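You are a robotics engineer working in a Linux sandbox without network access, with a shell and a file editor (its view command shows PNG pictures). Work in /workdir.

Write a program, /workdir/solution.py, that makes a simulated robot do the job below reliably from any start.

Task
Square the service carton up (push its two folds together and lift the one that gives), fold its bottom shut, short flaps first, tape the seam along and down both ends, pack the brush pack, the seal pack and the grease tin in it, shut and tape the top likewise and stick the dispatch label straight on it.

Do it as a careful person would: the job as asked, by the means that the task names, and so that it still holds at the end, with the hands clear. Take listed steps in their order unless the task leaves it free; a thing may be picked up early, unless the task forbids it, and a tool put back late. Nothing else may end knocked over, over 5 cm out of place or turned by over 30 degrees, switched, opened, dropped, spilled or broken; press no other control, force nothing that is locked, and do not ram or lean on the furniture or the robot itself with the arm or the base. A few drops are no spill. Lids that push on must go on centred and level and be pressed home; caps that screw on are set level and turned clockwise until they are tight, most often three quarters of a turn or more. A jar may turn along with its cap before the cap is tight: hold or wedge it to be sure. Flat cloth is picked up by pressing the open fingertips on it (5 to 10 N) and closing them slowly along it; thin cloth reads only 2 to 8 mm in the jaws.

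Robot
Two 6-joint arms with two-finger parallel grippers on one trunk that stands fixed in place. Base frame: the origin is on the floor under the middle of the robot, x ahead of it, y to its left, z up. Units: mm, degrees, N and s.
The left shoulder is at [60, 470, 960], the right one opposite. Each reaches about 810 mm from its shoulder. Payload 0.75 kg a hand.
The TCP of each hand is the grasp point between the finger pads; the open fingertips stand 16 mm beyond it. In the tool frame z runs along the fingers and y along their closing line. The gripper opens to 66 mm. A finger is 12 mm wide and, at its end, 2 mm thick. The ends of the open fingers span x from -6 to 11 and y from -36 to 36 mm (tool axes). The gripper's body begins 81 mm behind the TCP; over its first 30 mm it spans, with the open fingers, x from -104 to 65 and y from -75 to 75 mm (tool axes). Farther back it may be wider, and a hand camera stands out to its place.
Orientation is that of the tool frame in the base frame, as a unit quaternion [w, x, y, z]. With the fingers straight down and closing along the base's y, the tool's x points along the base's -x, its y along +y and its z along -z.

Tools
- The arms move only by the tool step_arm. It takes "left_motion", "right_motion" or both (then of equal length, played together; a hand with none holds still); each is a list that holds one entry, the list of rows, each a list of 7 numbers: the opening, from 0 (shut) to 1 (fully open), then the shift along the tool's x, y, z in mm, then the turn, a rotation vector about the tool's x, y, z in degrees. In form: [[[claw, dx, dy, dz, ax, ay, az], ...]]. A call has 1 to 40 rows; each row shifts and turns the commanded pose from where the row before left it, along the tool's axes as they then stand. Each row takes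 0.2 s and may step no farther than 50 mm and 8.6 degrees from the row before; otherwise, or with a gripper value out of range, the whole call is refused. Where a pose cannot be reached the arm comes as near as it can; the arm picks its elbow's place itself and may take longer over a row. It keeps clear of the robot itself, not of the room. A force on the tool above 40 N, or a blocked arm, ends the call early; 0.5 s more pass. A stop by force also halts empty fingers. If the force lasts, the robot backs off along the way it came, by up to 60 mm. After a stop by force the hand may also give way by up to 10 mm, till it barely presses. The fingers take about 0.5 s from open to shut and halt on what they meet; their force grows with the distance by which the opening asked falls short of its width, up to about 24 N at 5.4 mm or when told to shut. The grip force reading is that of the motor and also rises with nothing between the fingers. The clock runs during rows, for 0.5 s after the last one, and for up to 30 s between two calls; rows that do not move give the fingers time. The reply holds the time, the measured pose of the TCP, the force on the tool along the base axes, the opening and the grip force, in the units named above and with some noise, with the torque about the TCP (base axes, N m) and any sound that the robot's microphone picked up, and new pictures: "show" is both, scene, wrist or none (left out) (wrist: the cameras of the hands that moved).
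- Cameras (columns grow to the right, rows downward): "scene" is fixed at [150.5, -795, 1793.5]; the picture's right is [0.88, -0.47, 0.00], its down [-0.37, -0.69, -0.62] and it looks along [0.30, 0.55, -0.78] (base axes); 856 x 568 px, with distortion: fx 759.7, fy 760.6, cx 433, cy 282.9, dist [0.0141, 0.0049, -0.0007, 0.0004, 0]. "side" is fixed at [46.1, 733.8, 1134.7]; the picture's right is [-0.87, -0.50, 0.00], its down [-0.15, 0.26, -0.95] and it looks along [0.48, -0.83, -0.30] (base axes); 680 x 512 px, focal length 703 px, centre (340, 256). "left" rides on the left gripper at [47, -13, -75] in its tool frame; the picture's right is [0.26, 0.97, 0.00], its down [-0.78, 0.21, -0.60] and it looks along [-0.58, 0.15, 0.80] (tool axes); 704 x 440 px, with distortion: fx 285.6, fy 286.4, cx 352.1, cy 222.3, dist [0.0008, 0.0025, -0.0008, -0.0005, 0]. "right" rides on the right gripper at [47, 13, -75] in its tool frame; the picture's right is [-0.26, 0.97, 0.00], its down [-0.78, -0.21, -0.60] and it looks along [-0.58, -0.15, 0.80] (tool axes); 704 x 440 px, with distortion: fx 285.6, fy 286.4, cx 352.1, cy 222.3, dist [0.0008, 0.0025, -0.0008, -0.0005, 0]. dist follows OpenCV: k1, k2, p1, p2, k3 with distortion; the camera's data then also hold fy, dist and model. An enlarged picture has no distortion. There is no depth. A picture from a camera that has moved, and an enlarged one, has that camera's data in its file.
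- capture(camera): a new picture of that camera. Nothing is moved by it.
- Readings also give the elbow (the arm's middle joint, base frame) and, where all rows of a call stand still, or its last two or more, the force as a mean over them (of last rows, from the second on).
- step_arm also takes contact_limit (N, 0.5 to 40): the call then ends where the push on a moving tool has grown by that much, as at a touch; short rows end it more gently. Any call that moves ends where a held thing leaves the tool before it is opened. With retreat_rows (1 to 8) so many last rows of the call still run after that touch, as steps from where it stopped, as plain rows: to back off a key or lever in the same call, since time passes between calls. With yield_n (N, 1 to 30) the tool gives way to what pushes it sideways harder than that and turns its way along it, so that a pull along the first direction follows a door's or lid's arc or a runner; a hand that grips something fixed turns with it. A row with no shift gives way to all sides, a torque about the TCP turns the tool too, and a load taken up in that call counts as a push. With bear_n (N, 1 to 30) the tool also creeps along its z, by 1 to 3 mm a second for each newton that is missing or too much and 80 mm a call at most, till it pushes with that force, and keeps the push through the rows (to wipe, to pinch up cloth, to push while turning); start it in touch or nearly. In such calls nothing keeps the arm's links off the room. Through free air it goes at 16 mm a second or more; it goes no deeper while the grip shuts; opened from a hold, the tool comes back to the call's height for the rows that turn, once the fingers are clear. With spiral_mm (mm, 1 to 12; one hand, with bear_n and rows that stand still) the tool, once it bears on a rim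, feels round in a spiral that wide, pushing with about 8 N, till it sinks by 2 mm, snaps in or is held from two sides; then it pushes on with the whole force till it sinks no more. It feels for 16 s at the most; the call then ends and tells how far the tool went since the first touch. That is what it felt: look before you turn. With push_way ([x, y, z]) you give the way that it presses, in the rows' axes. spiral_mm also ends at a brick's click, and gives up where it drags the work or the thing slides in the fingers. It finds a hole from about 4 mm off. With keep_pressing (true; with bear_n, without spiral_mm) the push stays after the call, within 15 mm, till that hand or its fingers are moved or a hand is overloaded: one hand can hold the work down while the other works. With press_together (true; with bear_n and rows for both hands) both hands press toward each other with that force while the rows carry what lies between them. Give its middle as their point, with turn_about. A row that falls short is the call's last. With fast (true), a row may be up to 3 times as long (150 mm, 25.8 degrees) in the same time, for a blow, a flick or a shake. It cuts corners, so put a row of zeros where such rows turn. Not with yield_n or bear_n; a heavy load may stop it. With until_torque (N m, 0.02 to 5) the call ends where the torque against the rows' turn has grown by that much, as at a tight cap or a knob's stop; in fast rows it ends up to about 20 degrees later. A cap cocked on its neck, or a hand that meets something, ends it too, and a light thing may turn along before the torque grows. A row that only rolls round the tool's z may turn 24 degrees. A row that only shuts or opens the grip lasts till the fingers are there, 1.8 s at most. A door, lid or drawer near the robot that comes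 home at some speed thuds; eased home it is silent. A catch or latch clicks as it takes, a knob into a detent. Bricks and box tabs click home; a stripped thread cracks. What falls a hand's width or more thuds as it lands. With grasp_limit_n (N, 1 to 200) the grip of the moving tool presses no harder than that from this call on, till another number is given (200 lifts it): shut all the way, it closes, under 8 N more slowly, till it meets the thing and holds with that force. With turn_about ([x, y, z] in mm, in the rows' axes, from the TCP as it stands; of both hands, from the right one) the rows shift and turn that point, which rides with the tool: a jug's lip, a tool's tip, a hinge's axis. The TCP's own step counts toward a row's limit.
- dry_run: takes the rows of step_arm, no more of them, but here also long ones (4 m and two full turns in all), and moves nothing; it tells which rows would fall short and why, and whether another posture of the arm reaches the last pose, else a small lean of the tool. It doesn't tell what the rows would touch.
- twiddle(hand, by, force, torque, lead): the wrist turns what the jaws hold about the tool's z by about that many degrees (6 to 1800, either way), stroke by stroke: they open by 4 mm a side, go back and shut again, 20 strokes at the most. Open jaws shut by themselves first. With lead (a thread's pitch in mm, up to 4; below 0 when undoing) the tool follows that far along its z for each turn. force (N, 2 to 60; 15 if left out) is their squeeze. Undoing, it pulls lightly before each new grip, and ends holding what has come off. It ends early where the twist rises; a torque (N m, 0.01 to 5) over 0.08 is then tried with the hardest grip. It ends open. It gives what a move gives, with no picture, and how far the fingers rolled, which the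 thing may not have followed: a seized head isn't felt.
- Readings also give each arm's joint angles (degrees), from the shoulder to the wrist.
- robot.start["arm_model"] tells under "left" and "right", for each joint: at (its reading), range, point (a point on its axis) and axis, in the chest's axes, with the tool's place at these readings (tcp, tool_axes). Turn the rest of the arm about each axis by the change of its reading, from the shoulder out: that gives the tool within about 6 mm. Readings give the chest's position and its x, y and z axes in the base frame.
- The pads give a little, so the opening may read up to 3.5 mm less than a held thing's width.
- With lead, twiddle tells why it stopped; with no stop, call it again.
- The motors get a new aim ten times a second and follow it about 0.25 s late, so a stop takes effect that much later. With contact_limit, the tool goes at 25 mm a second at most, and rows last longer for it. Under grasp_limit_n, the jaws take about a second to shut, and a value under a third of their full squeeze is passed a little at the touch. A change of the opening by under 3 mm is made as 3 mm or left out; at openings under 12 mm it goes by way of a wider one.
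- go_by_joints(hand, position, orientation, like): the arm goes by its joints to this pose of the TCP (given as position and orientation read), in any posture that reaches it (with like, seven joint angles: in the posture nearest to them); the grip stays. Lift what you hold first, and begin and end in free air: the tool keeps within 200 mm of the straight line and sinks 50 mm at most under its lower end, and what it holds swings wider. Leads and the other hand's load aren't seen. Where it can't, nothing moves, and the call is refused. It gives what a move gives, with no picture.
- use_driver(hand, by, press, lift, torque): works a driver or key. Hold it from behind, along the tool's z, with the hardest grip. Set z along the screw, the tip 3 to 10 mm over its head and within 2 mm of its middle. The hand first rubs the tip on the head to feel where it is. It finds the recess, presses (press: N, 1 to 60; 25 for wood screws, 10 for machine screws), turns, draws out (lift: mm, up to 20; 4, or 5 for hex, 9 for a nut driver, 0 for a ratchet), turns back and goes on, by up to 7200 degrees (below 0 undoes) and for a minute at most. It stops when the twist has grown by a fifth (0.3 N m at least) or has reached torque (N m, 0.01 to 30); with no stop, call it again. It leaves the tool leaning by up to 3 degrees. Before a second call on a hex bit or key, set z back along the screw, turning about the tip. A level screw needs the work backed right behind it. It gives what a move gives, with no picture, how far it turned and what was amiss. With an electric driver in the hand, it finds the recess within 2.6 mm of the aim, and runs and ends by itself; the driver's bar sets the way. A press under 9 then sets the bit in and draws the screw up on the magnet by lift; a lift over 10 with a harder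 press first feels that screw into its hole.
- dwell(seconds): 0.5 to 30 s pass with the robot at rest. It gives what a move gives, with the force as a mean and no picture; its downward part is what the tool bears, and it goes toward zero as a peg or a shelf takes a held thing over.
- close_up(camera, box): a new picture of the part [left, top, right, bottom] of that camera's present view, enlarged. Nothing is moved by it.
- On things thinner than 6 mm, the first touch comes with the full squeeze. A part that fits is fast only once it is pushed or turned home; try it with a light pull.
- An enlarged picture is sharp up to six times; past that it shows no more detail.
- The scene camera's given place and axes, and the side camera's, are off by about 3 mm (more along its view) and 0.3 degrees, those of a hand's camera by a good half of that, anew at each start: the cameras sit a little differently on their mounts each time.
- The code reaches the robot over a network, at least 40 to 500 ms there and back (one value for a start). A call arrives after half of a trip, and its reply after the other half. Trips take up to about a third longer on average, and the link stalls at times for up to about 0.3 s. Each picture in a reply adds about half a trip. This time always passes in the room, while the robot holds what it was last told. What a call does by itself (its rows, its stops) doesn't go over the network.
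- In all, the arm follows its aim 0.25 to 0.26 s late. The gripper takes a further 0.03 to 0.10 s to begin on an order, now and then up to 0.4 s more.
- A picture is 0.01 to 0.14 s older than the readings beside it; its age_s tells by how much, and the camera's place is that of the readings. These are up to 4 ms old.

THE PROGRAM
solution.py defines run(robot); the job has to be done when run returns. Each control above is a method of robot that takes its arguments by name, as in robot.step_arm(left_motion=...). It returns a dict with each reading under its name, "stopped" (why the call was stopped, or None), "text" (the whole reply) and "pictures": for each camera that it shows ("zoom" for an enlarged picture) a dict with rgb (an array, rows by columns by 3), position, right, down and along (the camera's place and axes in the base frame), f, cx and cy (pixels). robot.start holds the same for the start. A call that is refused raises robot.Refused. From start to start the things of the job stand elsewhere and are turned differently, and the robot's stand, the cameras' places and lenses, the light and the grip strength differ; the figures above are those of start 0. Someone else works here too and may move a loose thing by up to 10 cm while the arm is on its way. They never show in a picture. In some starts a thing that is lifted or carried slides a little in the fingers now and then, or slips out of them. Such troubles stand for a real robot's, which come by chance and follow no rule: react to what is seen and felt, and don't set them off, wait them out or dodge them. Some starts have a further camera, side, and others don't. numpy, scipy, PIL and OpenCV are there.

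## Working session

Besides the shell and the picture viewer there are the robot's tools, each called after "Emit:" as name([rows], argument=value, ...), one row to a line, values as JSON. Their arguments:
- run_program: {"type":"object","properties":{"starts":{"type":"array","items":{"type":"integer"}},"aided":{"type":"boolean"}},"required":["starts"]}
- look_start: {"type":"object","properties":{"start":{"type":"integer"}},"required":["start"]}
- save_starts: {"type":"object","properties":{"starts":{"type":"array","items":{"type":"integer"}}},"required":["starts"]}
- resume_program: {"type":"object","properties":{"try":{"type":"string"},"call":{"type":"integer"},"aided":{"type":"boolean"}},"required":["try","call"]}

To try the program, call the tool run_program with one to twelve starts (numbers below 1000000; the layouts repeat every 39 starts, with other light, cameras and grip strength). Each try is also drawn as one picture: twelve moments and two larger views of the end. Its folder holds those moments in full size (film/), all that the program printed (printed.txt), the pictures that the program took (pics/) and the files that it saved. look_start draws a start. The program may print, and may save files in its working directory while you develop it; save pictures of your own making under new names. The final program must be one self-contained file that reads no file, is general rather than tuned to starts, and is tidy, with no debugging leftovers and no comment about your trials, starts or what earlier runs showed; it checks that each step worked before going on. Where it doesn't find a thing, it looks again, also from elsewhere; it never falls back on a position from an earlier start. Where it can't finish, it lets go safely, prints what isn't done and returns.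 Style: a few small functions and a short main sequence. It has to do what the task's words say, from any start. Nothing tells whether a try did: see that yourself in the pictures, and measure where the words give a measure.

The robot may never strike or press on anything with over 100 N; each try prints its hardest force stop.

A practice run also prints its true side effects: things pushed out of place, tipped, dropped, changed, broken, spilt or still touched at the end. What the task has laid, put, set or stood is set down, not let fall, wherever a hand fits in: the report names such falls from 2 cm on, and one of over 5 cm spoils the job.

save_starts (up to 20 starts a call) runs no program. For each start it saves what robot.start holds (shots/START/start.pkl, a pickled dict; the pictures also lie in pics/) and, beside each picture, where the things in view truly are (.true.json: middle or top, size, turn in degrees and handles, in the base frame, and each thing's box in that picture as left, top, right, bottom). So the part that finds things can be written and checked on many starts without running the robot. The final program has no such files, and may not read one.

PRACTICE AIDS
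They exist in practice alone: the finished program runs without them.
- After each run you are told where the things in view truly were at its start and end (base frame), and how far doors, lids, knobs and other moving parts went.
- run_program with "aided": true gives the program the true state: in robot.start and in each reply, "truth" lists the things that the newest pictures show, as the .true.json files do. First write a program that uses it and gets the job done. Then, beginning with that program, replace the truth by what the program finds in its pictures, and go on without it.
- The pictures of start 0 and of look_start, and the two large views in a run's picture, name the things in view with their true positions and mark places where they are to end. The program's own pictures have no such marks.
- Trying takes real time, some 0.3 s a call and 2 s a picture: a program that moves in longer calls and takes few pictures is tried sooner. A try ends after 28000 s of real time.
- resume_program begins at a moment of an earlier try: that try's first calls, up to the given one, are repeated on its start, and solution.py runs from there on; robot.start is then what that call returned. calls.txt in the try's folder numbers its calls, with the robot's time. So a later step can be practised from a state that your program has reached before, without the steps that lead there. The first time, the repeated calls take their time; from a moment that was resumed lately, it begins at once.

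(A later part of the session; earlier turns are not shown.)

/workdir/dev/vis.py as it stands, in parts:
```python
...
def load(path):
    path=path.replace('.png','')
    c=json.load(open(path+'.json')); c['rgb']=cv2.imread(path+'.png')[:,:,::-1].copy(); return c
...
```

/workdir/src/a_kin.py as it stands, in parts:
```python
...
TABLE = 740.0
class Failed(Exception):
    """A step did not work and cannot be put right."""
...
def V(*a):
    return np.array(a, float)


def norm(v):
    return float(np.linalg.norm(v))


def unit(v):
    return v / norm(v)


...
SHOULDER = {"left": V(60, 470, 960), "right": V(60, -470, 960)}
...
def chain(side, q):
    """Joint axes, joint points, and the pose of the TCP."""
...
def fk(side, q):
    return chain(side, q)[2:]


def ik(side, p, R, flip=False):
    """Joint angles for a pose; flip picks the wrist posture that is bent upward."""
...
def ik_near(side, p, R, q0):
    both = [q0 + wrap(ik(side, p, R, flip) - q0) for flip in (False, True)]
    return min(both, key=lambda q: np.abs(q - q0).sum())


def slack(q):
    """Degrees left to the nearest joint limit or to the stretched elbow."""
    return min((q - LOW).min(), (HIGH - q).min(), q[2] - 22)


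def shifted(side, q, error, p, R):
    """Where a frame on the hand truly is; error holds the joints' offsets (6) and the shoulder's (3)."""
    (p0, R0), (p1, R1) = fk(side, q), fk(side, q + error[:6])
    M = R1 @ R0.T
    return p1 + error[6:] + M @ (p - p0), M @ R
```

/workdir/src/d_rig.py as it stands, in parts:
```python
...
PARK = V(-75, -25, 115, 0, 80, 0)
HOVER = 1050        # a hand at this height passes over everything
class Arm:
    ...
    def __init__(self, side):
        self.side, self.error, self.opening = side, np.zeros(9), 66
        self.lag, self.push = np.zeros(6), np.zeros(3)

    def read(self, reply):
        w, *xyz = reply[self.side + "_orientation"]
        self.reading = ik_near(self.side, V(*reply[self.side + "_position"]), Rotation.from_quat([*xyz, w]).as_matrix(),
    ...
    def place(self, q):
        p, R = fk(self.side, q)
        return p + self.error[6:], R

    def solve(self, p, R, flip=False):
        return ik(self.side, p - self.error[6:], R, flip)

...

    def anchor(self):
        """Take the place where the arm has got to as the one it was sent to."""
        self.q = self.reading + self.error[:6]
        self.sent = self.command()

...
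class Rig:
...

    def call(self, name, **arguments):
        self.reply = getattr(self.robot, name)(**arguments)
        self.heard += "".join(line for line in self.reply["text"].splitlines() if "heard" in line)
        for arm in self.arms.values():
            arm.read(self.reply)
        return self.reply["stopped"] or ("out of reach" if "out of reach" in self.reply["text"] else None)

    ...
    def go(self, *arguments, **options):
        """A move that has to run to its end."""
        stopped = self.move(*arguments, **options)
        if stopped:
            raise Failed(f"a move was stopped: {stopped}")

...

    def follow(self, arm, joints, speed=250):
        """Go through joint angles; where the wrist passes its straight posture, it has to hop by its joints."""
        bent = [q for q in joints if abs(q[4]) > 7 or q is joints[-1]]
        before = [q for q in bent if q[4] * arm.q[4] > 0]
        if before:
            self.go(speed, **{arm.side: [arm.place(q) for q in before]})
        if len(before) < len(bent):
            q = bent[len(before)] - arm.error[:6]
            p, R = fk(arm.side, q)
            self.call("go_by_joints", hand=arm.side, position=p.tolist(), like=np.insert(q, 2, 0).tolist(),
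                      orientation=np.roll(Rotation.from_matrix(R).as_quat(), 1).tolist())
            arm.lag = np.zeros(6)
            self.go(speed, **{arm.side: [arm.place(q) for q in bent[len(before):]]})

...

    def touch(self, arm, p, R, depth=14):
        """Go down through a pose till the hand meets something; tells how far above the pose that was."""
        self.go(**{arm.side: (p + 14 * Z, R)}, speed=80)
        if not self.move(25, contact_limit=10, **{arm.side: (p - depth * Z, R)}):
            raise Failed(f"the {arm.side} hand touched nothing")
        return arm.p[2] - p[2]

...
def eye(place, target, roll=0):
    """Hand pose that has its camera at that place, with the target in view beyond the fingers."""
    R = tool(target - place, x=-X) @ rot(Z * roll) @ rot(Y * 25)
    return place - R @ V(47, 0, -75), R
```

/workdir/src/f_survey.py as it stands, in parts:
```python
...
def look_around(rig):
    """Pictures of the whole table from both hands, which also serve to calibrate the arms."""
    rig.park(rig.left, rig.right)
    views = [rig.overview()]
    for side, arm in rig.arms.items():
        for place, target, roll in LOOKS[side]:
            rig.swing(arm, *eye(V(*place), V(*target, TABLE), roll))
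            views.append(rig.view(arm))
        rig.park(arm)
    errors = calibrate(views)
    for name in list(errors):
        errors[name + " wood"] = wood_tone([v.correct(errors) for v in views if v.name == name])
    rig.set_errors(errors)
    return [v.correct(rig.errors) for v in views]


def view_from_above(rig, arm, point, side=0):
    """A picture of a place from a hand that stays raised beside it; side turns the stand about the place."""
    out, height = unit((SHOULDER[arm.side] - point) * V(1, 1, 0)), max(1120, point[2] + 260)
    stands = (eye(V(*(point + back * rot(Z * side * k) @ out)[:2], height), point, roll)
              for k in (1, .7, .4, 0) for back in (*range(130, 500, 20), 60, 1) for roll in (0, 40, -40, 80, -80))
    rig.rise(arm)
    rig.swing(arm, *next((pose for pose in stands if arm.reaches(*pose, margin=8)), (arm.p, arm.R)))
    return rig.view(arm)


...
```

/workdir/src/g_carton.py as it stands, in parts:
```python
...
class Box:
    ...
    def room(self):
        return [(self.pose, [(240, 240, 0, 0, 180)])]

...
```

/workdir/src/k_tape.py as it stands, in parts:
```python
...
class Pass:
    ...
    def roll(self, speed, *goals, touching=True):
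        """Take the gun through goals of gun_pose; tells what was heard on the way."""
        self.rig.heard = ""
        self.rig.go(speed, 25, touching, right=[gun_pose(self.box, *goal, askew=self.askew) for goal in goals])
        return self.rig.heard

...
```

```bash
cd /workdir; cat dev/main.py dev/dbg.py dev/dry.py dev/fake.py dev/off.py mk.sh r.sh s.sh l.sh m.sh
```

```text
def dev(robot):
    def survey(S):
        S['bench']=b=Bench(look_around(S['rig'])); log(b.edge,b.end,*[f'{k.name[:5]}{p.round()}' for k,p in b.at.items()])
    def site(S): S['site']=choose_site(S['rig'],S['bench'],ON_FLAPS)
    def square(S): site(S); S['tube']=square_up(S['rig'],S['bench'],S['site'])
    def stand(S): S['box']=stand_up(S['rig'],S['tube'],S['site'])
    def shorts(S): S['box']=fold_shorts(S['rig'],S['box'])
    def longs(S): S['box']=fold_longs(S['rig'],S['box'])
    def gun(S): take_gun(S['rig'],S['bench']); log('  > grip',S['rig'].reply['right_grasp_force'])
    def tape(S): D.box=S['box']; lay_tape(S['rig'],S['box']); D.box=None
    def back(S): return_gun(S['rig'],S['bench'])
    def flip(S): S['site']=choose_site(S['rig'],S['bench'],ON_BOTTOM); S['box']=turn_over(S['rig'],S['bench'],S['box'],S['site'])
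    def spread(S): S['box']=spread_longs(S['rig'],S['box'])
    def brush(S): S['box']=pack(S['rig'],S['bench'],S['box'],BRUSH)
    def seal(S): S['box']=pack(S['rig'],S['bench'],S['box'],SEAL)
    def tin(S): S['box']=pack(S['rig'],S['bench'],S['box'],TIN)
    def shorts2(S): shorts(S)
    def longs2(S): longs(S)
    def gun2(S): gun(S)
    def tape2(S): tape(S)
    def back2(S): back(S)
    def label(S): S['box']=look_at_box(S['rig'],S['box'],S['rig'].left,S['rig'].right); stick_label(S['rig'],S['bench'],S['box']); snap('end',S['box'].at(0,0,-30),260)
    stages(robot,[(f.__name__,f) for f in (survey,square,stand,shorts,longs,gun,tape,back,flip,spread,brush,seal,tin,shorts2,longs2,gun2,tape2,back2,label)])
# ---- development harness
import pickle, os, traceback, time
np.set_printoptions(precision=1, suppress=True, linewidth=200)
class D:
    f=None; n=0; truth={}; seen={}; views=[]; rig=None; quiet=False
def log(*a):
    if D.f is None: D.f=open('log.txt','a')
    print(*a,file=D.f,flush=True)
def note(r):
    D.truth={t['name'].replace('service carton ','').replace('service ',''):t for t in r.get('truth',[])}; D.seen.update(D.truth)
class Spy:
    def __init__(s,r): s.r=r; s.start=r.start; s.Refused=r.Refused; note(r.start)
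    def __getattr__(s,name):
        def f(**k):
            r=getattr(s.r,name)(**k); D.n+=1; note(r); return r
        return f
def cstate():
    T=D.truth; o=''
    if 'carton' in T: o+=f"c{T['carton']['centre']} y{T['carton']['yaw']} t{T['carton']['tilt']} "
    g=lambda k:f"{T[k]['now']:.0f}".replace('-0','0') if k in T else '.'
    return o.replace('.0','')+'W'+(g('left wall') if 'left wall' in T else g('right wall'))+''.join(' '+e[0].upper()+','.join(g(f'{w} {e} flap') for w in('left','right','front','back')) for e in('bottom','top'))
def where():
    F=[f for f in traceback.extract_stack()[:-2] if f.name not in('go','move','follow','swing','park','run','_move','<module>','main','f','g','<lambda>','dev','rise','hover','roll','touch','roll_gun') and 'solution' in f.filename]
    return f'{F[-1].name[:14]}:{F[-1].lineno}' if F else ''
_m=Rig.move
def _move(s,*a,**k):
    h0=len(s.heard); r=_m(s,*a,**k); o=f"#{D.n} {where()}"
    for h in SHOULDER:
        if k.get(h) is not None:
            g=k[h][-1] if isinstance(k[h],list) else k[h]; A=s.arms[h]
            o+=f" {h[0].upper()}{A.p.round().astype(int)} e{(A.p-g[0]).round().astype(int)} F{V(*s.reply[h+'_wrist_force']).round().astype(int)} w{A.width:.1f}"
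    t=D.truth.get('red tape gun')
    if getattr(D,'box',None) and t and 'handles' in t:
        B=Box(truebox(),D.box.height); c=V(*t['centre']); h=V(*t['handles'][0]); g=np.degrees(np.arctan2((h-c)@B.u,(h-c)[2]))-11.2; c_,s_=cs(g); c-=B.at()
        o+=f" gun{g:.0f} roller{V(c@B.u-141.5*s_+50.5*c_,c@B.l+141.5/88*((c+B.at()-h)@B.l),c[2]-141.5*c_-50.5*s_).round().astype(int)} t{t['tilt']:.0f}"
    if 'pack' in where() or 'take' in where() or 'set_d' in where():
        for n in('brush pack','seal pack','grease tin'):
            t=D.truth.get(n)
            if t and norm(V(*t['centre'])-A.p)<150: o+=f" {n[0]}{V(*t['centre']).astype(int)}y{t['yaw']:.0f}t{t['tilt']:.0f}"
    t=D.truth.get('dispatch label')
    if t and 'label' in where(): o+=f" lab{V(*t['centre']).astype(int)}y{t['yaw']:.0f}t{t['tilt']:.0f}"
    c=cstate(); c,D.c=('' if c==getattr(D,'c','') else c),c
    if (not D.quiet and 'view_from' not in o and 'look_at' not in o and (c or min(A.p[2] for A in s.arms.values() if k.get(A.side) is not None)<1030 or 'gun' in o)) or r: log(o,'STOP '+(str(r)[:90] if r!='out of reach' else s.reply['text'].split('out of reach')[1].split('\n')[0][42:150]) if r else '',s.heard[h0:][:60],c)
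    return r
Rig.move=_move
def keep(v,tag=''):
    D.views.append(dict(n=D.n,tag=tag or where(),name=v.name,q=v.q,K=v.K,dist=v.dist,given=v.given,p=v.p,R=v.R,jpg=cv2.imencode('.jpg',v.rgb[...,::-1],[cv2.IMWRITE_JPEG_QUALITY,95])[1],truth=dict(D.truth),seen=dict(D.seen))); return v
_v,_o=Rig.view,Rig.overview
Rig.view=lambda s,*a,**k:keep(_v(s,*a,**k))
Rig.overview=lambda s,*a,**k:keep(_o(s,*a,**k))
def snap(name,P,size=400):
    for cam in('scene','side'):
        if not hasattr(D,cam): setattr(D,cam,View(cam,D.rig.robot.capture(camera=cam)['pictures'][cam]))
        c=getattr(D,cam); fr=V(*c.rgb.shape[1::-1]); half=fr*min(.5,size*c.K[0,0]/norm(P-c.p)/fr[1]/2); m=np.clip(c.project(P),half,fr-half)
        r=D.rig.robot.close_up(camera=cam,box=[int(v) for v in(*(m-half),*(m+half))]); cv2.imwrite(f'{name}_{cam[1]}.png',r['pictures']['zoom']['rgb'][...,::-1])
    log('   snap',name,cstate())
def run(robot):
    robot=Spy(robot)
    try: dev(robot)
    except Exception as e: log('EXC',repr(e),[(f.name,f.lineno) for f in traceback.extract_tb(e.__traceback__) if 'solution' in f.filename][2:]); print('EXC',repr(e)[:150])
    finally: pickle.dump((D.views,D.seen,D.rig and D.rig.errors),open('views.pkl','wb'))
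import io
KINDS={k.name:k for k in(BRUSH,SEAL,TIN,LABEL,GUN,FLAT,LEAFLET)}
class Pk(pickle.Pickler):
    def persistent_id(s,o):
        if isinstance(o,Kind): return o.name
        if isinstance(o,Spy): return 'robot'
def save_state(S,name):
    S['n']=D.n; S['seen']=D.seen; S['stage']=name; sc=S['rig'].reply; S['rig'].reply={k:v for k,v in sc.items() if k not in('pictures',)}
    flat=lambda o:{'__c':type(o).__name__,**{k:flat(v) for k,v in vars(o).items()}} if type(o).__name__ in('Rig','Arm','Bench','Box','Folds','View') else ({k:flat(v) for k,v in o.items()} if type(o) is dict else o)
    with open(f'st_{name}.pkl','wb') as f: Pk(f).dump(flat(S))
    log(f'=== {name} done call={D.n} t={sc["time_s"]:.0f}')
def load_state(path,robot):
    class U(pickle.Unpickler):
        def persistent_load(s,i): return robot if i=='robot' else KINDS[i]
    def un(o):
        if type(o) is not dict: return o
        o={k:un(v) for k,v in o.items()}
        if '__c' not in o: return o
        c=globals()[o.pop('__c')]; x=c.__new__(c); x.__dict__.update(o); return x
    S=un(U(open(path,'rb')).load()); r=S['rig']; r.left,r.right=r.arms['left'],r.arms['right']; D.n=S['n']; D.seen.update({k:v for k,v in S['seen'].items() if k not in D.seen}); D.rig=r
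    return S
def truebox():
    T=D.seen
    if 'back wall' not in T or 'carton' not in T: return V(0,0,0)
    c=(V(*T['carton']['centre'])+T['back wall']['centre'])/2
    return V(c[0],c[1],wrap(T['carton']['yaw']-165,180)+165)
def spy(name,fmt):
    o,n=(globals(),name) if '.' not in name else (globals()[name.split('.')[0]],name.split('.')[1])
    f=o[n] if type(o) is dict else getattr(o,n)
    def g(*a,**k):
        t=time.time()
        try: r=f(*a,**k)
        except Failed as e: log('  !',name,e); raise
        m=fmt(r,*a)
        if m: log('  >',name,m,f'({time.time()-t:.0f}s)' if time.time()-t>8 else '')
        return r
    o.__setitem__(n,g) if type(o) is dict else setattr(o,n,g)
def tr(k):
    t=D.seen.get({'tape gun':'red tape gun'}.get(k.name,k.name))
    if k is FLAT and 'carton' in D.seen: t=D.seen['carton']; return V(*(V(*t['centre'])+75*az(t['yaw']))[:2],t['yaw'])
    return V(*t['centre'][:2],t['yaw']) if t else None
spy('Bench.locate',lambda r,b,rig,k,*a:f'{k.name} {r} true {tr(k)}')
spy('search',lambda r,*a:f'{r[0].round()} share {r[1]:.2f} true {truebox()} {cstate()}')
spy('squaring_plan',lambda r,rig,b:f'{b.at[FLAT]} -> {r[0]} {r[1]}')
spy('choose_site',lambda r,rig,b,h:f'{r} score {site_score(rig,b,Box(r,h)):.0f}')
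for n in('far_end','along','near_end','cut'): spy('Pass.'+n,lambda r,*a:repr(r).replace('heard: ','').replace('rip, ','r').replace('rip','r'))
def stages(robot,L):
    cfg=eval(open('/workdir/cfg.txt').read()); S={}; names=[n for n,_ in L]; i=0
    if cfg.get('state'): S=load_state(cfg['state'],robot); i=names.index(S['stage'])+1
    else: D.rig=S['rig']=Rig(robot)
    for n,f in L[i:]:
        D.quiet=n in cfg.get('quiet',('survey',)) or cfg.get('quiet')=='all'; f(S); save_state(S,n)
        if n in cfg.get('snap',()): snap(n,V(400,-170,830),520)
        if n==cfg.get('stop'): break
# offline ideal rig: exec after off.py and fake.py
class Dry(Rig):
    def __init__(s):
        s.heard=''; s.arms={k:Arm(k) for k in SHOULDER}; s.left,s.right=s.arms['left'],s.arms['right']; s.reply={'text':''}; s.trace=[]
        for a in s.arms.values():
            a.reading=PARK.copy(); a.p,a.R=a.place(PARK); a.anchor(); a.width=66
            def row(p,R,push,a=a,f=a.row):
                r=f(p,R,push); s.trace.append((a.side,a.q.copy(),a.opening)); return r
            a.row=row
    def call(s,name,**k):
        if name=='go_by_joints': s.arms[k['hand']].q=np.delete(k['like'],2)
        for a in s.arms.values(): a.reading=a.q.copy(); a.p,a.R=a.place(a.q)
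        return 'touch' if 'contact_limit' in k else None
    def view(s,arm): return None
    def overview(s,*a): return None
    def report(s,bench=None):
        o=''
        for side in SHOULDER:
            Q=np.array([q for h,q,_ in s.trace if h==side])
            if len(Q):
                o+=f" {side[0].upper()} slack{min(map(slack,Q)):.0f} j5min{np.abs(Q[:,4]).min():.0f} step{np.abs(np.diff(Q,axis=0)).max():.0f}"
                if bench: o+=f" gap{min(bench.gap(hand_points(*fk(side,q),w)) for h,q,w in s.trace[::2] if h==side):.0f}"
        s.trace=[]; return o
LAY=pickle.load(open('/workdir/dev/lay.pkl','rb')); LAY[1]['tape gun']=V(550,-436,-9)
class O: pass
def fake(s):
    rig=O(); rig.left,rig.right=Arm('left'),Arm('right'); rig.arms={'left':rig.left,'right':rig.right}
    L=LAY[s]; b=Bench.__new__(Bench); b.edge=L['edge']; b.at={k:L[k.name] for k in (GUN,LEAFLET,FLAT,LABEL,*PACKS)}
    if b.at[LEAFLET] is None or abs(b.at[LEAFLET][2])>16: b.at[LEAFLET]=V(b.edge+490,b.at[FLAT][1],0)
    b.at={k:V(*p) for k,p in b.at.items()}; b.at[LABEL][2]=wrap(b.at[LABEL][2],180)
    return rig,b
import pickle,sys,time,glob
for f in sorted(glob.glob('/workdir/src/[a-z]_*.py')): exec(open(f).read())
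np.set_printoptions(precision=1,suppress=True,linewidth=200)
def draw(v,model,x,col=(0,255,0),im=None,s=1):
    if im is None: im=cv2.resize((255*(v.rgb[...,::-1]/255.)**.75).astype(np.uint8),None,fx=s,fy=s)
    E,F=model(x)
    for a,b in E:
        P=a+(b-a)*np.linspace(0,1,int(norm(b-a)/6)+2)[:,None]; P=P[~hidden(v.p,P,F)&((P-v.p)@v.R[:,2]>30)]
        for u in v.project(P)*s+(s-1)/2: cv2.circle(im,(int(round(u[0])),int(round(u[1]))),1,col,-1)
    return im
def montage(ims,cols,w,out='/tmp/m.png'):
    h=max(int(i.shape[0]*w/i.shape[1]) for i in ims); o=np.zeros((h*((len(ims)+cols-1)//cols),w*cols,3),np.uint8)
    for k,i in enumerate(ims):
        hh=int(i.shape[0]*w/i.shape[1]); o[k//cols*h:k//cols*h+hh,k%cols*w:k%cols*w+w]=cv2.resize(i,(w,hh),interpolation=cv2.INTER_AREA)
    cv2.imwrite(out,o)
def loadrun(d):
    L,seen,err=pickle.load(open(d+'/views.pkl','rb')); out=[]
    for k in L:
        p,R=k['given']; K=k['K']
        v=View(k['name'],dict(rgb=cv2.imdecode(k['jpg'],1)[...,::-1],f=K[0,0],fy=K[1,1],cx=K[0,2],cy=K[1,2],dist=k['dist'],position=p,right=R[:,0],down=R[:,1],along=R[:,2]),k['q']).correct(err)
        v.tag,v.n,v.truth,v.seen=k['tag'],k['n'],k['truth'],k['seen']; out.append(v)
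    if 'left wood' not in err:
        for n in list(err): err[n+' wood']=wood_tone([v for v in out if v.name==n])
        [v.correct(err) for v in out]
    return out,seen,err
def show(v): return (255*(v.rgb[...,::-1]/255.)**.75).astype(np.uint8)
#!/bin/bash
# mk.sh a b..: src/*.py + dev/dbg.py + dev/a.py ... -> solution.py
cd /workdir; cat src/[a-y]_*.py dev/dbg.py $(for f in "$@"; do echo dev/$f.py; done) > solution.py; python3 -m py_compile solution.py
#!/bin/bash
# r.sh run stage [extra cfg]: prepare resume after that stage; prints the call number
cd /workdir; d=$(ls -d runs/$1* | head -1); echo "dict(state='/workdir/$d/st_$2.pkl',$3)" > cfg.txt; ./mk.sh main; echo $(basename $d) $(grep "=== $2 done" $d/log.txt)
#!/bin/bash
# s.sh N: summary of runs N
cd /workdir; for d in runs/$1*; do echo "$(basename $d): $(grep '===' $d/log.txt | tail -1 | cut -c5-) | $(grep -E '> Pass|> grip' $d/log.txt | sed 's/.*Pass\.[a-z_]* //; s/  > //' | tr '\n' ' ' | tr -d "'")"; grep -E "STOP|EXC|^  !|again" $d/log.txt | grep -v 'touch\|push_folds.*contact' | sed 's/stopped in row/row/; s/the force on the tool//; s/  */ /g; s/\[ /[/g; s/(the readings.*//' | cut -c1-${2:-190} | tail -${3:-5}; done
#!/bin/bash
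# l.sh [n from last] [cols] [tail lines]
cd /workdir; d=${RUN:-$(ls -d runs/* | tail -${1:-1} | head -1)}; echo $d
sed 's/stopped in row/row/; s/the force on the tool//; s/  */ /g; s/\[ /[/g' $d/log.txt | tail -${3:-100} | cut -c1-${2:-170}
#!/bin/bash
# m.sh cols width names...  (montage from last run)
cd /workdir; d=${RUN:-$(ls -d runs/* | tail -1)}; c=$1; w=$2; shift 2; cd $d
python3 -c "
import sys; sys.path.insert(0,'/workdir/dev')
from vis import *
fs=[f for a in sys.argv[1:] for f in sorted(glob.glob(a+'.png'))]
ims=[]
for f in fs:
    i=cv2.imread(f); i=cv2.resize(i,($w,int(i.shape[0]*$w/i.shape[1])),interpolation=cv2.INTER_AREA); i=(255*(i/255.)**.75).astype(np.uint8); cv2.putText(i,f[:-4],(4,14),0,.5,(0,255,0)); ims.append(i)
montage(ims,$c,$w)" "$@"
```

```bash
cd /workdir; ./s.sh 091; grep -n '===' runs/091_start4/log.txt | tr '\n' ' '; RUN=runs/091_start4 ./l.sh 1 210 1000 | awk '/=== longs done/{f=1} /=== back done/{f=0} f' | cut -c1-200
```

```text
091_start0: survey done call=58 t=138 | 
EXC Failed('the left arm cannot reach [391. 80. 869.]') [('stages', 1633), ('square', 1640), ('square_up', 1095), ('push_folds', 1060), ('hover', 469), ('go', 422), ('_move', 1547), ('move',
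091_start11: survey done call=60 t=140 | 
#132 push_folds:1062 L[415 18 757] e[4 -2 16] F[4 -5 -1] w0.0 STOP row 6 (left hand): changed by as much as was asked; the c 
#134 push_folds:1063 R[413 -395 754] e[4 1 14] F[-2 1 3] w0.0 STOP row 8 (right hand): changed by as much as was asked; the 
EXC Failed('the left arm cannot reach [411. 7. 755.]') [('stages', 1633), ('square', 1640), ('square_up', 1095), ('push_folds', 1068), ('go', 422), ('_move', 1547), ('move', 411), ('row', 35
091_start17: survey done call=60 t=144 | 
#115 push_folds:1062 L[363 21 753] e[1 -4 13] F[-1 0 2] w0.0 STOP row 7 (left hand): changed by as much as was asked; the c W2 B0,0,0,0 T0,0,0,.
#117 push_folds:1063 R[369 -392 756] e[3 -1 15] F[-5 0 6] w0.0 STOP row 6 (right hand): changed by as much as was asked; the 
EXC Failed('the left arm cannot reach [362. 11. 752.]') [('stages', 1633), ('square', 1640), ('square_up', 1095), ('push_folds', 1068), ('go', 422), ('_move', 1547), ('move', 411), ('row', 3
091_start21: spread done call=323 t=1013 | grip 21.5 True (32s) rrrrrr (24s) rr (22s) snap (25s) 
#104 push_folds:1062 L[391 -65 754] e[3 -1 14] F[-1 1 2] w0.0 STOP row 7 (left hand): changed by as much as was asked; the c c[401, -198, 742] y-94 t0 W2 B0,0,0,0 T0,.,0,.
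#106 push_folds:1063 R[357 -477 756] e[1 -1 15] F[1 -1 3] w0.0 STOP row 6 (right hand): changed by as much as was asked; the 
EXC Failed('there is no way to shift the brush pack from [379. 324.]') [('stages', 1633), ('brush', 1649), ('pack', 1431), ('attempt', 1513), ('fetch', 1416), ('shift_pack', 944)]
091_start3: survey done call=60 t=133 | 
#84 shift_pack:940 L[375 34 867] e[-2 0 2] F[0 1 1] w26.5 b[375 31 755]y-40t0 STOP row 3 (left hand): the held thing left the tool; the commanded pose is now the 
#133 push_folds:1062 L[375 -21 752] e[3 0 12] F[-2 1 1] w0.0 STOP row 7 (left hand): changed by as much as was asked; the c 
#135 push_folds:1063 R[471 -424 753] e[4 1 13] F[-4 0 4] w0.0 STOP row 7 (right hand): changed by as much as was asked; the 
#137 push_folds:1065 L[377 -35 752] e[1 -1 1] F[3 -2 -1] w0.0 R[463 -414 759] e[-1 -2 -2] F[-2 1 0] w0.0 STOP row 9 (left hand): passed its limit at 40 N 
EXC Failed('a move was stopped: row 9 (left hand): passed its limit at 40 N 
091_start4: label done call=667 t=2031 | grip 33.2 True (32s) rrrsnap (20s) rr (22s) snap (20s) grip 32.7 True (39s) rrrrrr (27s) rr (23s) snap (32s) 
#133 push_folds:1062 L[388 -30 753] e[6 -3 12] F[-2 1 1] w0.0 STOP row 6 (left hand): changed by as much as was asked; the c 
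#135 push_folds:1063 R[391 -442 754] e[4 0 13] F[-4 0 3] w0.0 STOP row 6 (right hand): changed by as much as was asked; the 
2:=== survey done call=59 t=135 53:=== square done call=154 t=443 61:=== stand done call=173 t=503 72:=== shorts done call=202 t=643 96:=== longs done call=247 t=799 103:=== gun done call=256 t=817 134:=== tape done call=285 t=892 139:=== back done call=291 t=914 159:=== flip done call=330 t=1031 165:=== spread done call=351 t=1107 192:=== brush done call=399 t=1231 219:=== seal done call=449 t=1368 248:=== tin done call=498 t=1486 258:=== shorts2 done call=524 t=1610 280:=== longs2 done call=572 t=1780 287:=== gun2 done call=582 t=1798 318:=== tape2 done call=611 t=1870 323:=== back2 done call=617 t=1891 346:=== label done call=667 t=2031 === longs done call=247 t=799
 > Bench.locate tape gun [482.6 -552. 10.6] true [484. -556. 10.] (9s)
#252 take_gun:1255 R[448 -576 1048] e[0 0 -2] F[8 -4 2] w49.8 
#253 take_gun:1255 R[449 -574 832] e[0 2 1] F[2 -1 3] w49.8 c[443, -58, 866] y162 t90 W89 B90,90,90,90 T.,0,.,0
#254 take_gun:1256 R[451 -579 763] e[3 -2 2] F[-5 2 5] w49.8 
#256 take_gun:1258 R[445 -573 844] e[-3 3 -7] F[0 0 -9] w21.8 
 > grip 33.2
=== gun done call=256 t=817
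#257 far_end:1302 R[444 -574 1048] e[-2 -1 -2] F[2 0 -9] w21.8 gun77 roller[-310 -285 55] t1 
#259 far_end:1304 R[491 -325 1139] e[-1 1 -1] F[-5 -1 -6] w21.8 gun-0 roller[-97 -181 46] t87 
#260 far_end:1305 R[600 -178 1074] e[5 2 -16] F[18 5 0] w21.8 gun-4 roller[-144 -6 -16] t88 
#261 far_end:1307 R[592 -177 1066] e[0 2 1] F[16 4 -1] w21.8 gun-2 roller[-143 -4 -25] t88 
#262 far_end:1308 R[541 -169 1072] e[6 -7 7] F[18 2 -2] w23.6 gun8 roller[-123 -6 -25] t90 heard: rip 
#263 far_end:1308 R[574 -175 1079] e[-2 -1 12] F[-13 -4 -8] w21.9 gun-0 roller[-131 0 -16] t91 
#264 far_end:1312 R[562 -166 1113] e[4 2 -10] F[17 4 0] w21.9 gun-4 roller[-105 -2 20] t89 
 > Pass.far_end True (32s)
#265 along:1317 R[556 -168 1108] e[0 0 -1] F[17 5 0] w21.9 gun-3 roller[-103 -5 14] t90 
#266 along:1318 R[475 -148 1107] e[-3 -4 5] F[9 1 15] w21.8 gun-5 roller[-13 -8 14] t90 heard: rip, rip, rip 
#267 along:1319 L[419 -70 947] e[2 -5 6] F[1 -2 4] w66.0 gun-5 roller[-11 -9 15] t89 c[443, -59, 866] y162 t90 W89 B90,90,90,90 T.,0,2,.
#268 along:1320 L[417 -62 934] e[0 4 -3] F[10 -12 16] w65.7 gun-5 roller[-9 -13 15] t90 c[444, -55, 866] y162 t90 W89 B90,90,90,90 T.,0,4,.
#269 along:1321 R[335 -103 1136] e[-8 0 1] F[2 0 -9] w21.9 gun-1 roller[121 -13 40] t89 heard: snap c[444, -54, 866] y162 t90 W89 B90,90,90,90 T.,0,5,.
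 > Pass.along 'rrrsnap' (20s)
#270 turn:1297 R[262 -136 1129] e[0 0 1] F[4 6 -2] w21.9 gun22 roller[109 -7 32] t108 
#272 turn:1297 R[173 -53 1061] e[0 -2 -1] F[2 -6 -4] w21.9 gun64 roller[107 -15 37] t91 c[445, -53, 866] y162 t90 W89 B90,90,90,90 T.,0,6,.
#273 near_end:1327 R[129 -37 989] e[3 0 -2] F[0 1 0] w21.9 gun75 roller[136 -11 -6] t90 
#274 near_end:1328 R[133 -39 979] e[1 0 -2] F[-1 1 -2] w21.9 gun74 roller[133 -13 -19] t90 
#275 near_end:1329 R[144 -40 981] e[-11 5 0] F[-11 10 -8] w22.5 gun71 roller[128 -13 -25] t91 heard: rip 
#276 near_end:1330 R[146 -44 962] e[-11 3 3] F[-9 4 0] w22.8 gun70 roller[127 -18 -48] t92 heard: rip 
 > Pass.near_end 'rr' (22s)
#277 cut:1334 R[181 -54 1001] e[-7 2 -2] F[-3 1 -10] w22.9 gun51 roller[128 -21 -53] t90 
#278 cut:1335 R[199 -60 1018] e[-6 1 -2] F[-2 2 -10] w22.9 gun43 roller[128 -24 -51] t89 
#279 cut:1336 R[217 -65 1030] e[-7 2 -2] F[-3 1 -9] w22.9 gun36 roller[130 -24 -50] t89 heard: snap c[445, -52, 866] y162 t90 W89 B90,90,90,90 T.,0,6,.
#280 cut:1337 R[172 -50 1121] e[-4 2 -2] F[1 0 -8] w22.6 gun39 roller[169 -20 44] t89 
#281 turn:1297 R[209 -137 1139] e[1 -1 3] F[0 8 0] w22.5 gun23 roller[155 -24 42] t111 
#283 turn:1297 R[305 -89 1147] e[3 2 -3] F[-4 -5 -8] w21.8 gun-2 roller[156 -22 52] t86 
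#284 cut:1339 R[353 -108 1180] e[2 -2 -1] F[-7 -5 -9] w21.8 gun-1 roller[105 -22 84] t87 
 > Pass.cut 'snap' (20s)
#285 lay_tape:1347 L[421 -62 981] e[4 4 -6] F[-1 3 -4] w66.0 gun-1 roller[104 -16 86] t87 c[443, -57, 866] y162 t90 W89 B90,90,90,90 T.,0,1,.
=== tape done call=285 t=892
#287 return_gun:1266 R[447 -576 1050] e[-2 0 -11] F[6 -3 -1] w21.8 
#288 return_gun:1267 R[451 -571 791] e[3 5 5] F[-4 1 0] w21.8 
#289 return_gun:1268 R[451 -579 763] e[3 -2 2] F[-5 3 5] w21.8 
#291 return_gun:1270 R[448 -575 841] e[0 1 0] F[0 1 -4] w49.8 
```

```bash
cd /workdir; RUN=runs/091_start3 ./l.sh 1 210 1000 | tail -14 | cut -c1-200;  RUN=runs/091_start4 ./l.sh 1 210 1000 | grep -A8 'push_folds' | head -24 | cut -c1-200
```

```text
#116 slide:1035 R[452 -231 768] e[11 -6 5] F[13 2 16] w65.5 c[429, -145, 742] y-77 t0 W2 B0,0,0,0 T.,0,0,0
#117 slide:1037 R[441 -228 797] e[0 -3 -6] F[-1 0 -4] w65.9 c[422, -143, 742] y-76 t0 W2 B0,0,0,0 T.,0,0,0
 > Bench.locate flat carton [442.5 -217.5 -76.9] true [440.1 -215.8 -76. ] (16s)
 > squaring_plan [442.5 -217.5 -76.9] -> [442.5 -217.5 -76.9] (-25, 33, 0, -1, 33) 
#129 push_folds:1060 L[369 -26 801] e[-4 -6 7] F[3 -2 2] w0.0 W2 B0,0,0,0 T0,.,0,0
#130 push_folds:1061 R[470 -421 1050] e[2 4 0] F[-10 2 -3] w0.0 W2 B0,.,0,0 T0,.,0,0
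#131 push_folds:1061 R[467 -426 795] e[-1 -1 1] F[1 -1 3] w0.0 W2 B0,0,0,0 T0,0,0,.
#132 push_folds:1062 L[377 -20 772] e[4 1 3] F[-2 3 3] w0.0 
#133 push_folds:1062 L[375 -21 752] e[3 0 12] F[-2 1 1] w0.0 STOP row 7 (left hand): changed by as much as was asked; the c 
#134 push_folds:1063 R[468 -425 774] e[1 0 6] F[-8 1 3] w0.0 
#135 push_folds:1063 R[471 -424 753] e[4 1 13] F[-4 0 4] w0.0 STOP row 7 (right hand): changed by as much as was asked; the 
#136 push_folds:1064 L[374 -20 753] e[1 0 1] F[7 -7 -2] w0.0 R[466 -426 756] e[-1 -1 -5] F[7 0 -5] w0.0 
#137 push_folds:1065 L[377 -35 752] e[1 -1 1] F[3 -2 -1] w0.0 R[463 -414 759] e[-1 -2 -2] F[-2 1 0] w0.0 STOP row 9 (left hand): passed its limit at 40 N (the readings 
EXC Failed('a move was stopped: row 9 (left hand): passed its limit at 40 N (the readings are from after the stop); the commanded pose is now the measured one') [('stages', 1633), ('square', 1640), ('
#128 push_folds:1060 L[382 -21 1048] e[-1 6 -2] F[10 -12 3] w0.0 W2 B0,0,0,0 T0,0,.,0
#129 push_folds:1060 L[382 -32 802] e[0 -6 8] F[2 -2 3] w0.0 W2 B0,0,0,0 T0,.,0,0
#131 push_folds:1061 R[390 -444 796] e[3 -1 2] F[2 0 2] w0.0 W2 B0,0,0,0 T0,0,0,.
#132 push_folds:1062 L[385 -25 768] e[2 2 0] F[-5 6 3] w0.0 
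#133 push_folds:1062 L[388 -30 753] e[6 -3 12] F[-2 1 1] w0.0 STOP row 6 (left hand): changed by as much as was asked; the c 
#134 push_folds:1063 R[391 -444 774] e[4 -2 6] F[0 -1 3] w0.0 
#135 push_folds:1063 R[391 -442 754] e[4 0 13] F[-4 0 3] w0.0 STOP row 6 (right hand): changed by as much as was asked; the 
#136 push_folds:1064 L[386 -27 753] e[3 0 1] F[9 -9 -2] w0.0 R[386 -442 760] e[-2 1 -2] F[6 0 -7] w0.0 
#137 push_folds:1065 L[385 -41 753] e[2 0 2] F[-4 30 7] w0.0 R[385 -428 763] e[-3 0 1] F[2 -27 -4] w0.0 W3 B0,0,0,0 T0,0,0,0
#138 push_folds:1068 L[384 -40 752] e[1 -1 2] F[6 -2 -2] w0.0 R[386 -310 905] e[-1 3 -2] F[-7 -5 3] w0.0 W77 B0,0,0,0 T0,0,0,0
#139 overbend:1078 R[388 -334 892] e[1 -2 2] F[0 -3 10] w30.6 W76 B0,0,0,0 T0,0,0,0
#140 overbend:1079 R[388 -307 897] e[1 1 7] F[-1 -4 16] w31.2 W87 B0,0,0,0 T0,0,0,0
#141 overbend:1080 L[383 41 965] e[0 2 -6] F[0 -1 -5] w0.0 
#142 overbend:1081 R[392 -170 859] e[5 -4 4] F[-8 -11 12] w30.3 W135 B0,0,3,0 T12,0,0,-7
#144 overbend:1083 R[386 -272 940] e[-1 -3 -4] F[0 1 -4] w30.4 W93 B0,0,1,0 T1,0,0,-1
 > search [371. -154. -104. 93.] share 0.80 true [377. -148.5 76. ] c[376, -152, 742] y-104 t0 W93 B0,0,1,0 T1,0,.,-1 
=== square done call=154 t=443
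#156 stand_up:1120 L[129 725 1050] e[-2 1 -9] F[2 7 2] w0.0 c[376, -152, 742] y-104 t0 W93 B0,0,1,0 T1,0,.,-1
```

```bash
cd /workdir; for d in runs/089_start1 runs/091_start21 runs/091_start4; do echo $d; grep -E '^#[0-9]+ (far_end|along|near_end|cut)' $d/log.txt | sed 's/  */ /g; s/\[ /[/g' | sed -E 's/^#[0-9]+ ([a-z])[a-z_]*:[0-9]+ ([RL])\[[^]]*\] e(\[[^]]*\]).*gun([-0-9]*) roller(\[[^]]*\]) t([0-9]*).*/\1\2\3g\4\5t\6/' | tr '\n' ' '; echo; done
```

```text
runs/089_start1
fR[-2 -1 -2]g75[-313 -265 122]t3 fR[1 -1 3]g-0[-102 -173 53]t89 fR[1 3 -16]g-4[-147 -1 -15]t89 fR[1 1 1]g-3[-147 0 -23]t89 fR[6 -5 8]g7[-123 -4 -23]t90 fR[0 -2 13]g0[-137 6 -15]t92 fR[1 3 -9]g-3[-108 5 15]t91 aR[1 -1 0]g-2[-110 2 16]t91 aR[-2 -3 2]g-4[-20 -6 12]t90 aL[-1 0 -1]g-4[-20 -6 12]t90 aL[-1 1 -3]g-4[-19 -6 12]t90 aR[-2 -2 5]g2[104 -6 44]t90 nR[3 -2 0]g69[133 -7 -1]t91 nR[1 0 0]g69[130 -6 -11]t91 nR[-14 6 1]g67[127 3 -17]t93 nR[-16 9 1]g66[128 10 -40]t93 cR[-13 6 0]g55[129 2 -44]t93 cR[-13 5 -1]g46[128 0 -44]t92 cR[-14 6 -2]g40[130 -2 -45]t92 cR[-4 0 -1]g44[159 -8 54]t91 cR[0 1 0]g-1[112 -9 88]t89 
runs/091_start21
fR[-3 -1 -2]g75[-234 -309 47]t3 fR[4 0 0]g-0[-105 -172 51]t89 fR[3 3 -16]g-4[-148 2 -14]t89 fR[0 0 1]g-3[-143 2 -21]t90 fR[6 -6 5]g8[-125 -2 -24]t91 fR[-2 -2 12]g1[-137 14 -14]t96 fR[3 1 -11]g-5[-103 -6 22]t88 aR[0 1 1]g-5[-99 -2 20]t88 aR[-4 -2 2]g-5[-14 -12 15]t88 aL[1 -1 1]g-6[-11 -12 15]t88 aL[0 0 0]g-5[-13 -11 15]t88 aR[-5 0 4]g-1[117 -8 46]t89 nR[2 0 -1]g75[139 -9 -4]t92 nR[1 0 0]g75[134 -9 -14]t92 nR[-12 4 -2]g73[127 -3 -21]t93 nR[-13 5 2]g72[127 -3 -42]t94 cR[-9 3 -2]g53[127 -9 -48]t92 cR[-8 3 -3]g46[128 -9 -46]t91 cR[-10 4 -3]g38[131 -10 -46]t91 cR[-5 1 -3]g43[162 -14 52]t90 cR[2 -1 0]g-2[106 -14 90]t87 
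runs/091_start4
fR[-2 -1 -2]g77[-310 -285 55]t1 fR[-1 1 -1]g-0[-97 -181 46]t87 fR[5 2 -16]g-4[-144 -6 -16]t88 fR[0 2 1]g-2[-143 -4 -25]t88 fR[6 -7 7]g8[-123 -6 -25]t90 fR[-2 -1 12]g-0[-131 0 -16]t91 fR[4 2 -10]g-4[-105 -2 20]t89 aR[0 0 -1]g-3[-103 -5 14]t90 aR[-3 -4 5]g-5[-13 -8 14]t90 aL[2 -5 6]g-5[-11 -9 15]t89 aL[0 4 -3]g-5[-9 -13 15]t90 aR[-8 0 1]g-1[121 -13 40]t89 nR[3 0 -2]g75[136 -11 -6]t90 nR[1 0 -2]g74[133 -13 -19]t90 nR[-11 5 0]g71[128 -13 -25]t91 nR[-11 3 3]g70[127 -18 -48]t92 cR[-7 2 -2]g51[128 -21 -53]t90 cR[-6 1 -2]g43[128 -24 -51]t89 cR[-7 2 -2]g36[130 -24 -50]t89 cR[-4 2 -2]g39[169 -20 44]t89 cR[2 -2 -1]g-1[105 -22 84]t87 fR[-3 3 -2]g75[-273 -264 122]t3 fR[3 -4 2]g-0[-101 -175 49]t89 fR[3 1 -9]g-2[-149 -2 -11]t89 fR[0 1 -7]g-3[-141 1 -33]t90 fR[7 -7 3]g8[-124 -4 -29]t90 fR[0 -2 5]g-1[-131 3 -24]t92 fR[1 2 -10]g-4[-104 -4 19]t88 aR[0 1 0]g-4[-101 -3 15]t89 aR[-1 -2 5]g-4[-17 -7 13]t89 aL[0 -2 0]g-4[-19 -6 12]t89 aL[-1 0 -4]g-4[-17 -6 13]t89 aR[-3 0 7]g1[109 -7 43]t89 nR[2 -4 1]g69[133 -13 -2]t90 nR[1 2 0]g69[130 -7 -15]t90 nR[-11 8 1]g66[128 0 -20]t93 nR[-11 10 1]g65[128 4 -44]t93 cR[-9 7 -1]g54[130 -5 -48]t92 cR[-8 6 -2]g46[129 -7 -49]t91 cR[-11 8 -4]g39[131 -6 -51]t91 cR[-3 2 -1]g43[161 -10 50]t90 cR[0 -1 -2]g-2[114 -16 82]t88 
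```

```bash
cd /workdir; ls runs/091_start4 | tr '\n' ' '; cat > /tmp/mv.py <<'E'
import pickle,glob,numpy as np
for d in sorted(glob.glob('/workdir/runs/0[6-9]*')):
    try: L,seen,err=pickle.load(open(d+'/views.pkl','rb'))
    except Exception: continue
    last={}; o=[]
    for k in L:
        for n,t in k['truth'].items():
            if n in('brush pack','seal pack','grease tin','red tape gun','dispatch label') or 'feeder' in n or 'leaflet' in n or (n=='carton' and k['n']<100):
                c=np.array(t['centre'])
                if n in last and np.linalg.norm(c-last[n])>12: o.append(f"{n[:5]}@{k['n']}:{np.linalg.norm(c-last[n]):.0f}")
                last[n]=c
    if o: print(d[-11:],*o)
E
python3 /tmp/mv.py; cat runs/091_start4/*.txt | grep -i -m5 'someone\|moved by' 
```

```text
calls.txt end_c.png end_i.png film film.png log.txt pics printed.txt solution.py st_back.pkl st_back2.pkl st_brush.pkl st_flip.pkl st_gun.pkl st_gun2.pkl st_label.pkl st_longs.pkl st_longs2.pkl st_seal.pkl st_shorts.pkl st_shorts2.pkl st_spread.pkl st_square.pkl st_stand.pkl st_survey.pkl st_tape.pkl st_tape2.pkl st_tin.pkl views.pkl /063_start1 brush@89:161
/066_start1 brush@89:160
/081_start1 brush@346:176 brush@371:211 seal @398:290 brush@423:22 seal @423:231 greas@449:306 brush@471:13 greas@471:212
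/082_start1 brush@342:175 brush@364:209 seal @391:305
/083_start1 seal @391:293 seal @413:258 greas@440:324 greas@462:232 brush@479:29 seal @479:35 greas@479:28
/088_start1 red t@580:36
/091_start0 greas@88:178 seal @111:193
091_start11 brush@90:291 seal @115:167
091_start17 carto@98:56 brush@98:276
091_start21 brush@88:302
/091_start3 brush@118:243
/091_start4 brush@90:262 seal @116:279 brush@373:225 brush@395:192 seal @423:328 seal @445:243 greas@471:154 greas@494:203 brush@507:15 seal @507:12 greas@507:13
```

```bash
cd /workdir; python3 - <<'E'
import re
def sub(f,a,b,n=1):
    s=open(f).read(); assert s.count(a)>=1,(f,a); open(f,'w').write(s.replace(a,b) if n==0 else s.replace(a,b,n))
sub('src/a_kin.py','''def shifted(''','''def ease(q):
    """Like slack, but the wrist's straight posture, which rows cannot pass, counts as a limit too."""
    return min(slack(q), abs(q[4]) - 3)


def shifted(''')
f='src/d_rig.py'
sub(f,'''        self.lag, self.push = np.zeros(6), np.zeros(3)

    def read''','''        self.lag, self.push = np.zeros(6), np.zeros(3)
        self.taken_at = None        # the pose in which it took what it holds

    def read''')
s=open(f).read()
a=s.index('    def solve(self'); b=s.index('    def anchor(self')
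s=s[:a]+'''    def solve(self, p, R, flip=None):
        """Joint angles for a pose; unless flip is given, in the wrist's plain posture if that has room."""
        q = ik(self.side, p - self.error[6:], R, flip)
        if flip is None and (abs(q[3]) > 130 or abs(q[5]) > 167):
            return max(q, self.solve(p, R, True), key=lambda q: -np.abs(q[3::2]).max())
        return q

    def reaches(self, p, R, flip=None, margin=4):
        wrist = (p - 200 * R[:, 2] - SHOULDER[self.side])[:2]
        return ease(self.solve(p, R, flip)) > margin and norm(wrist) > 200

    def bring(self, q, goal, point=0 * Z):
        """Joint angles with the wrist's ones as in q that have a point of the hand at the goal, or as near as may be."""
        q = q.copy()
        for _ in range(6):
            axes, points, p, R = chain(self.side, q)
            p = p + R @ point
            step = np.linalg.solve(np.cross(axes, p - points)[:3].T, goal - self.error[6:] - p)
            q[:3] += np.clip(np.degrees(step), -8, 8)
            q[2] = max(q[2], 24)
        return q

    def ascent(self, q, height):
        """Joint angles that take the hand up from q, unturned unless the wrist would get into trouble."""
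        (p, R), joints = self.place(q), [q]
        while p[2] < height - 1:
            p, last = V(*p[:2], min(p[2] + 15, height)), joints[-1]
            while ik(self.side, p - self.error[6:], R)[2] < min(30, last[2]):
                p = p + 2 * unit((SHOULDER[self.side] - p + 200 * R[:, 2]) * V(1, 1, 0))
            q = ik_near(self.side, p - self.error[6:], R, last)
            if ease(q) < min(ease(last), 7) or np.abs(q - last).max() > 10 or q[4] * last[4] < 0:
                q = self.bring(last, p)
                R = self.place(q)[1]
            joints.append(q)
        return joints

'''+s[b:]
a=s.index('    def call(self'); b=s.index('        self.heard +=')
s=s[:a]+'''    def call(self, name, **arguments):
        try:
            self.reply = getattr(self.robot, name)(**arguments)
        except self.robot.Refused as refusal:
            raise Failed(f"a move was refused: {refusal}")
'''+s[b:]
a=s.index('    def follow(self'); b=s.index('    def touch(self')
s=s[:a]+'''    def trace(self, arm, joints, speed=150):
        self.go(speed, **{arm.side: [arm.place(q) for q in joints]})

    def follow(self, arm, joints, speed=250):
        """Go through joint angles; where the wrist passes its straight posture, it has to hop by its joints."""
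        bent = [q for q in joints if abs(q[4]) > 7 or q is joints[-1]]
        before = [q for q in bent if q[4] * arm.q[4] > 0]
        if before:
            self.trace(arm, before, speed)
        if len(before) < len(bent):
            q = bent[len(before)] - arm.error[:6]
            p, R = fk(arm.side, q)
            self.call("go_by_joints", hand=arm.side, position=p.tolist(), like=np.insert(q, 2, 0).tolist(),
                      orientation=np.roll(Rotation.from_matrix(R).as_quat(), 1).tolist())
            arm.lag = np.zeros(6)
            self.trace(arm, bent[len(before):], speed)

    def swing(self, arm, goal, speed=250):
        """Go to these joint angles by the shortest way, with the hand held up on the way."""
        start, climb, joints = arm.reading + arm.error[:6], arm.place(goal)[0][2] - arm.p[2], []
        for k in np.linspace(0, 1, int(np.abs(goal - start).max() / 3) + 2)[1:]:
            q = start + k * (goal - start)
            while arm.place(q)[0][2] < arm.p[2] + k * climb - 1:
                q[1] -= .2
            joints.append(q)
        self.follow(arm, joints, speed)

    def park(self, *arms):
        for arm in arms:
            if np.abs(arm.q - PARK).max() > 5:
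                self.rise(arm)
                self.swing(arm, PARK)

    def rise(self, arm, height=HOVER, speed=150):
        if arm.p[2] < height - 10:
            self.trace(arm, arm.ascent(arm.reading + arm.error[:6], height)[1::], speed)

    def hover(self, arm, p, R, flip=None, height=HOVER):
        """Take the hand up, over, and down to a pose in the open."""
        self.rise(arm, height)
        way = arm.ascent(arm.solve(p, R, flip), height)[::-1]
        self.swing(arm, way[0])
        self.trace(arm, way)
        if norm(arm.p - p) > 5:
            self.go(**{arm.side: (p, R)})

'''+s[b:]
s=s.replace('[1::]','[1:]')
open(f,'w').write(s)
sub('src/f_survey.py','rig.swing(arm, *eye(V(*place), V(*target, TABLE), roll))','rig.swing(arm, arm.solve(*eye(V(*place), V(*target, TABLE), roll)))')
sub('src/f_survey.py','rig.swing(arm, *next((pose for pose in stands if arm.reaches(*pose, margin=8)), (arm.p, arm.R)))','rig.swing(arm, next((arm.solve(*pose) for pose in stands if arm.reaches(*pose, False, 8)), arm.q))')
E
grep -n 'swing\|\.above\|\.solve(' src/[e-z]*.py | cut -c1-150
```

```text
src/f_survey.py:16:            rig.swing(arm, arm.solve(*eye(V(*place), V(*target, TABLE), roll)))
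src/f_survey.py:32:    rig.swing(arm, next((arm.solve(*pose) for pose in stands if arm.reaches(*pose, False, 8)), arm.q))
src/h_site.py:48:        rooms += [slack(arm.solve(p, R, True)), (norm(wrist[:2]) - 160) / 3, bench.gap(hand_points(p, R, 66), *kinds)]
src/h_site.py:56:    joints = [rig.left.solve(*holding(box)[:2]), rig.left.solve(*aside(box)[:2]), rig.right.solve(*near, True),
src/h_site.py:57:              rig.right.solve(*gun_pose(box, -140, 30, -5)[:2]), rig.right.solve(*gun_pose(box, 104, 8, -5)[:2])]
src/k_tape.py:23:    rig.swing(right, p + 300 * Z, R, speed=150)
src/k_tape.py:45:        q0, q1, joints = arm.q, arm.solve(*gun_pose(self.box, s, z, lean, askew=self.askew)[:2], flip), []
src/k_tape.py:52:                q[:3] += np.degrees(np.linalg.solve(np.cross(axes, p - points)[:3].T, miss))
src/k_tape.py:61:        self.rig.swing(right, p - 170 * self.box.l, R, speed=120)
src/n_label.py:20:        joints = [left.solve(*p, True) for p in poses]
```

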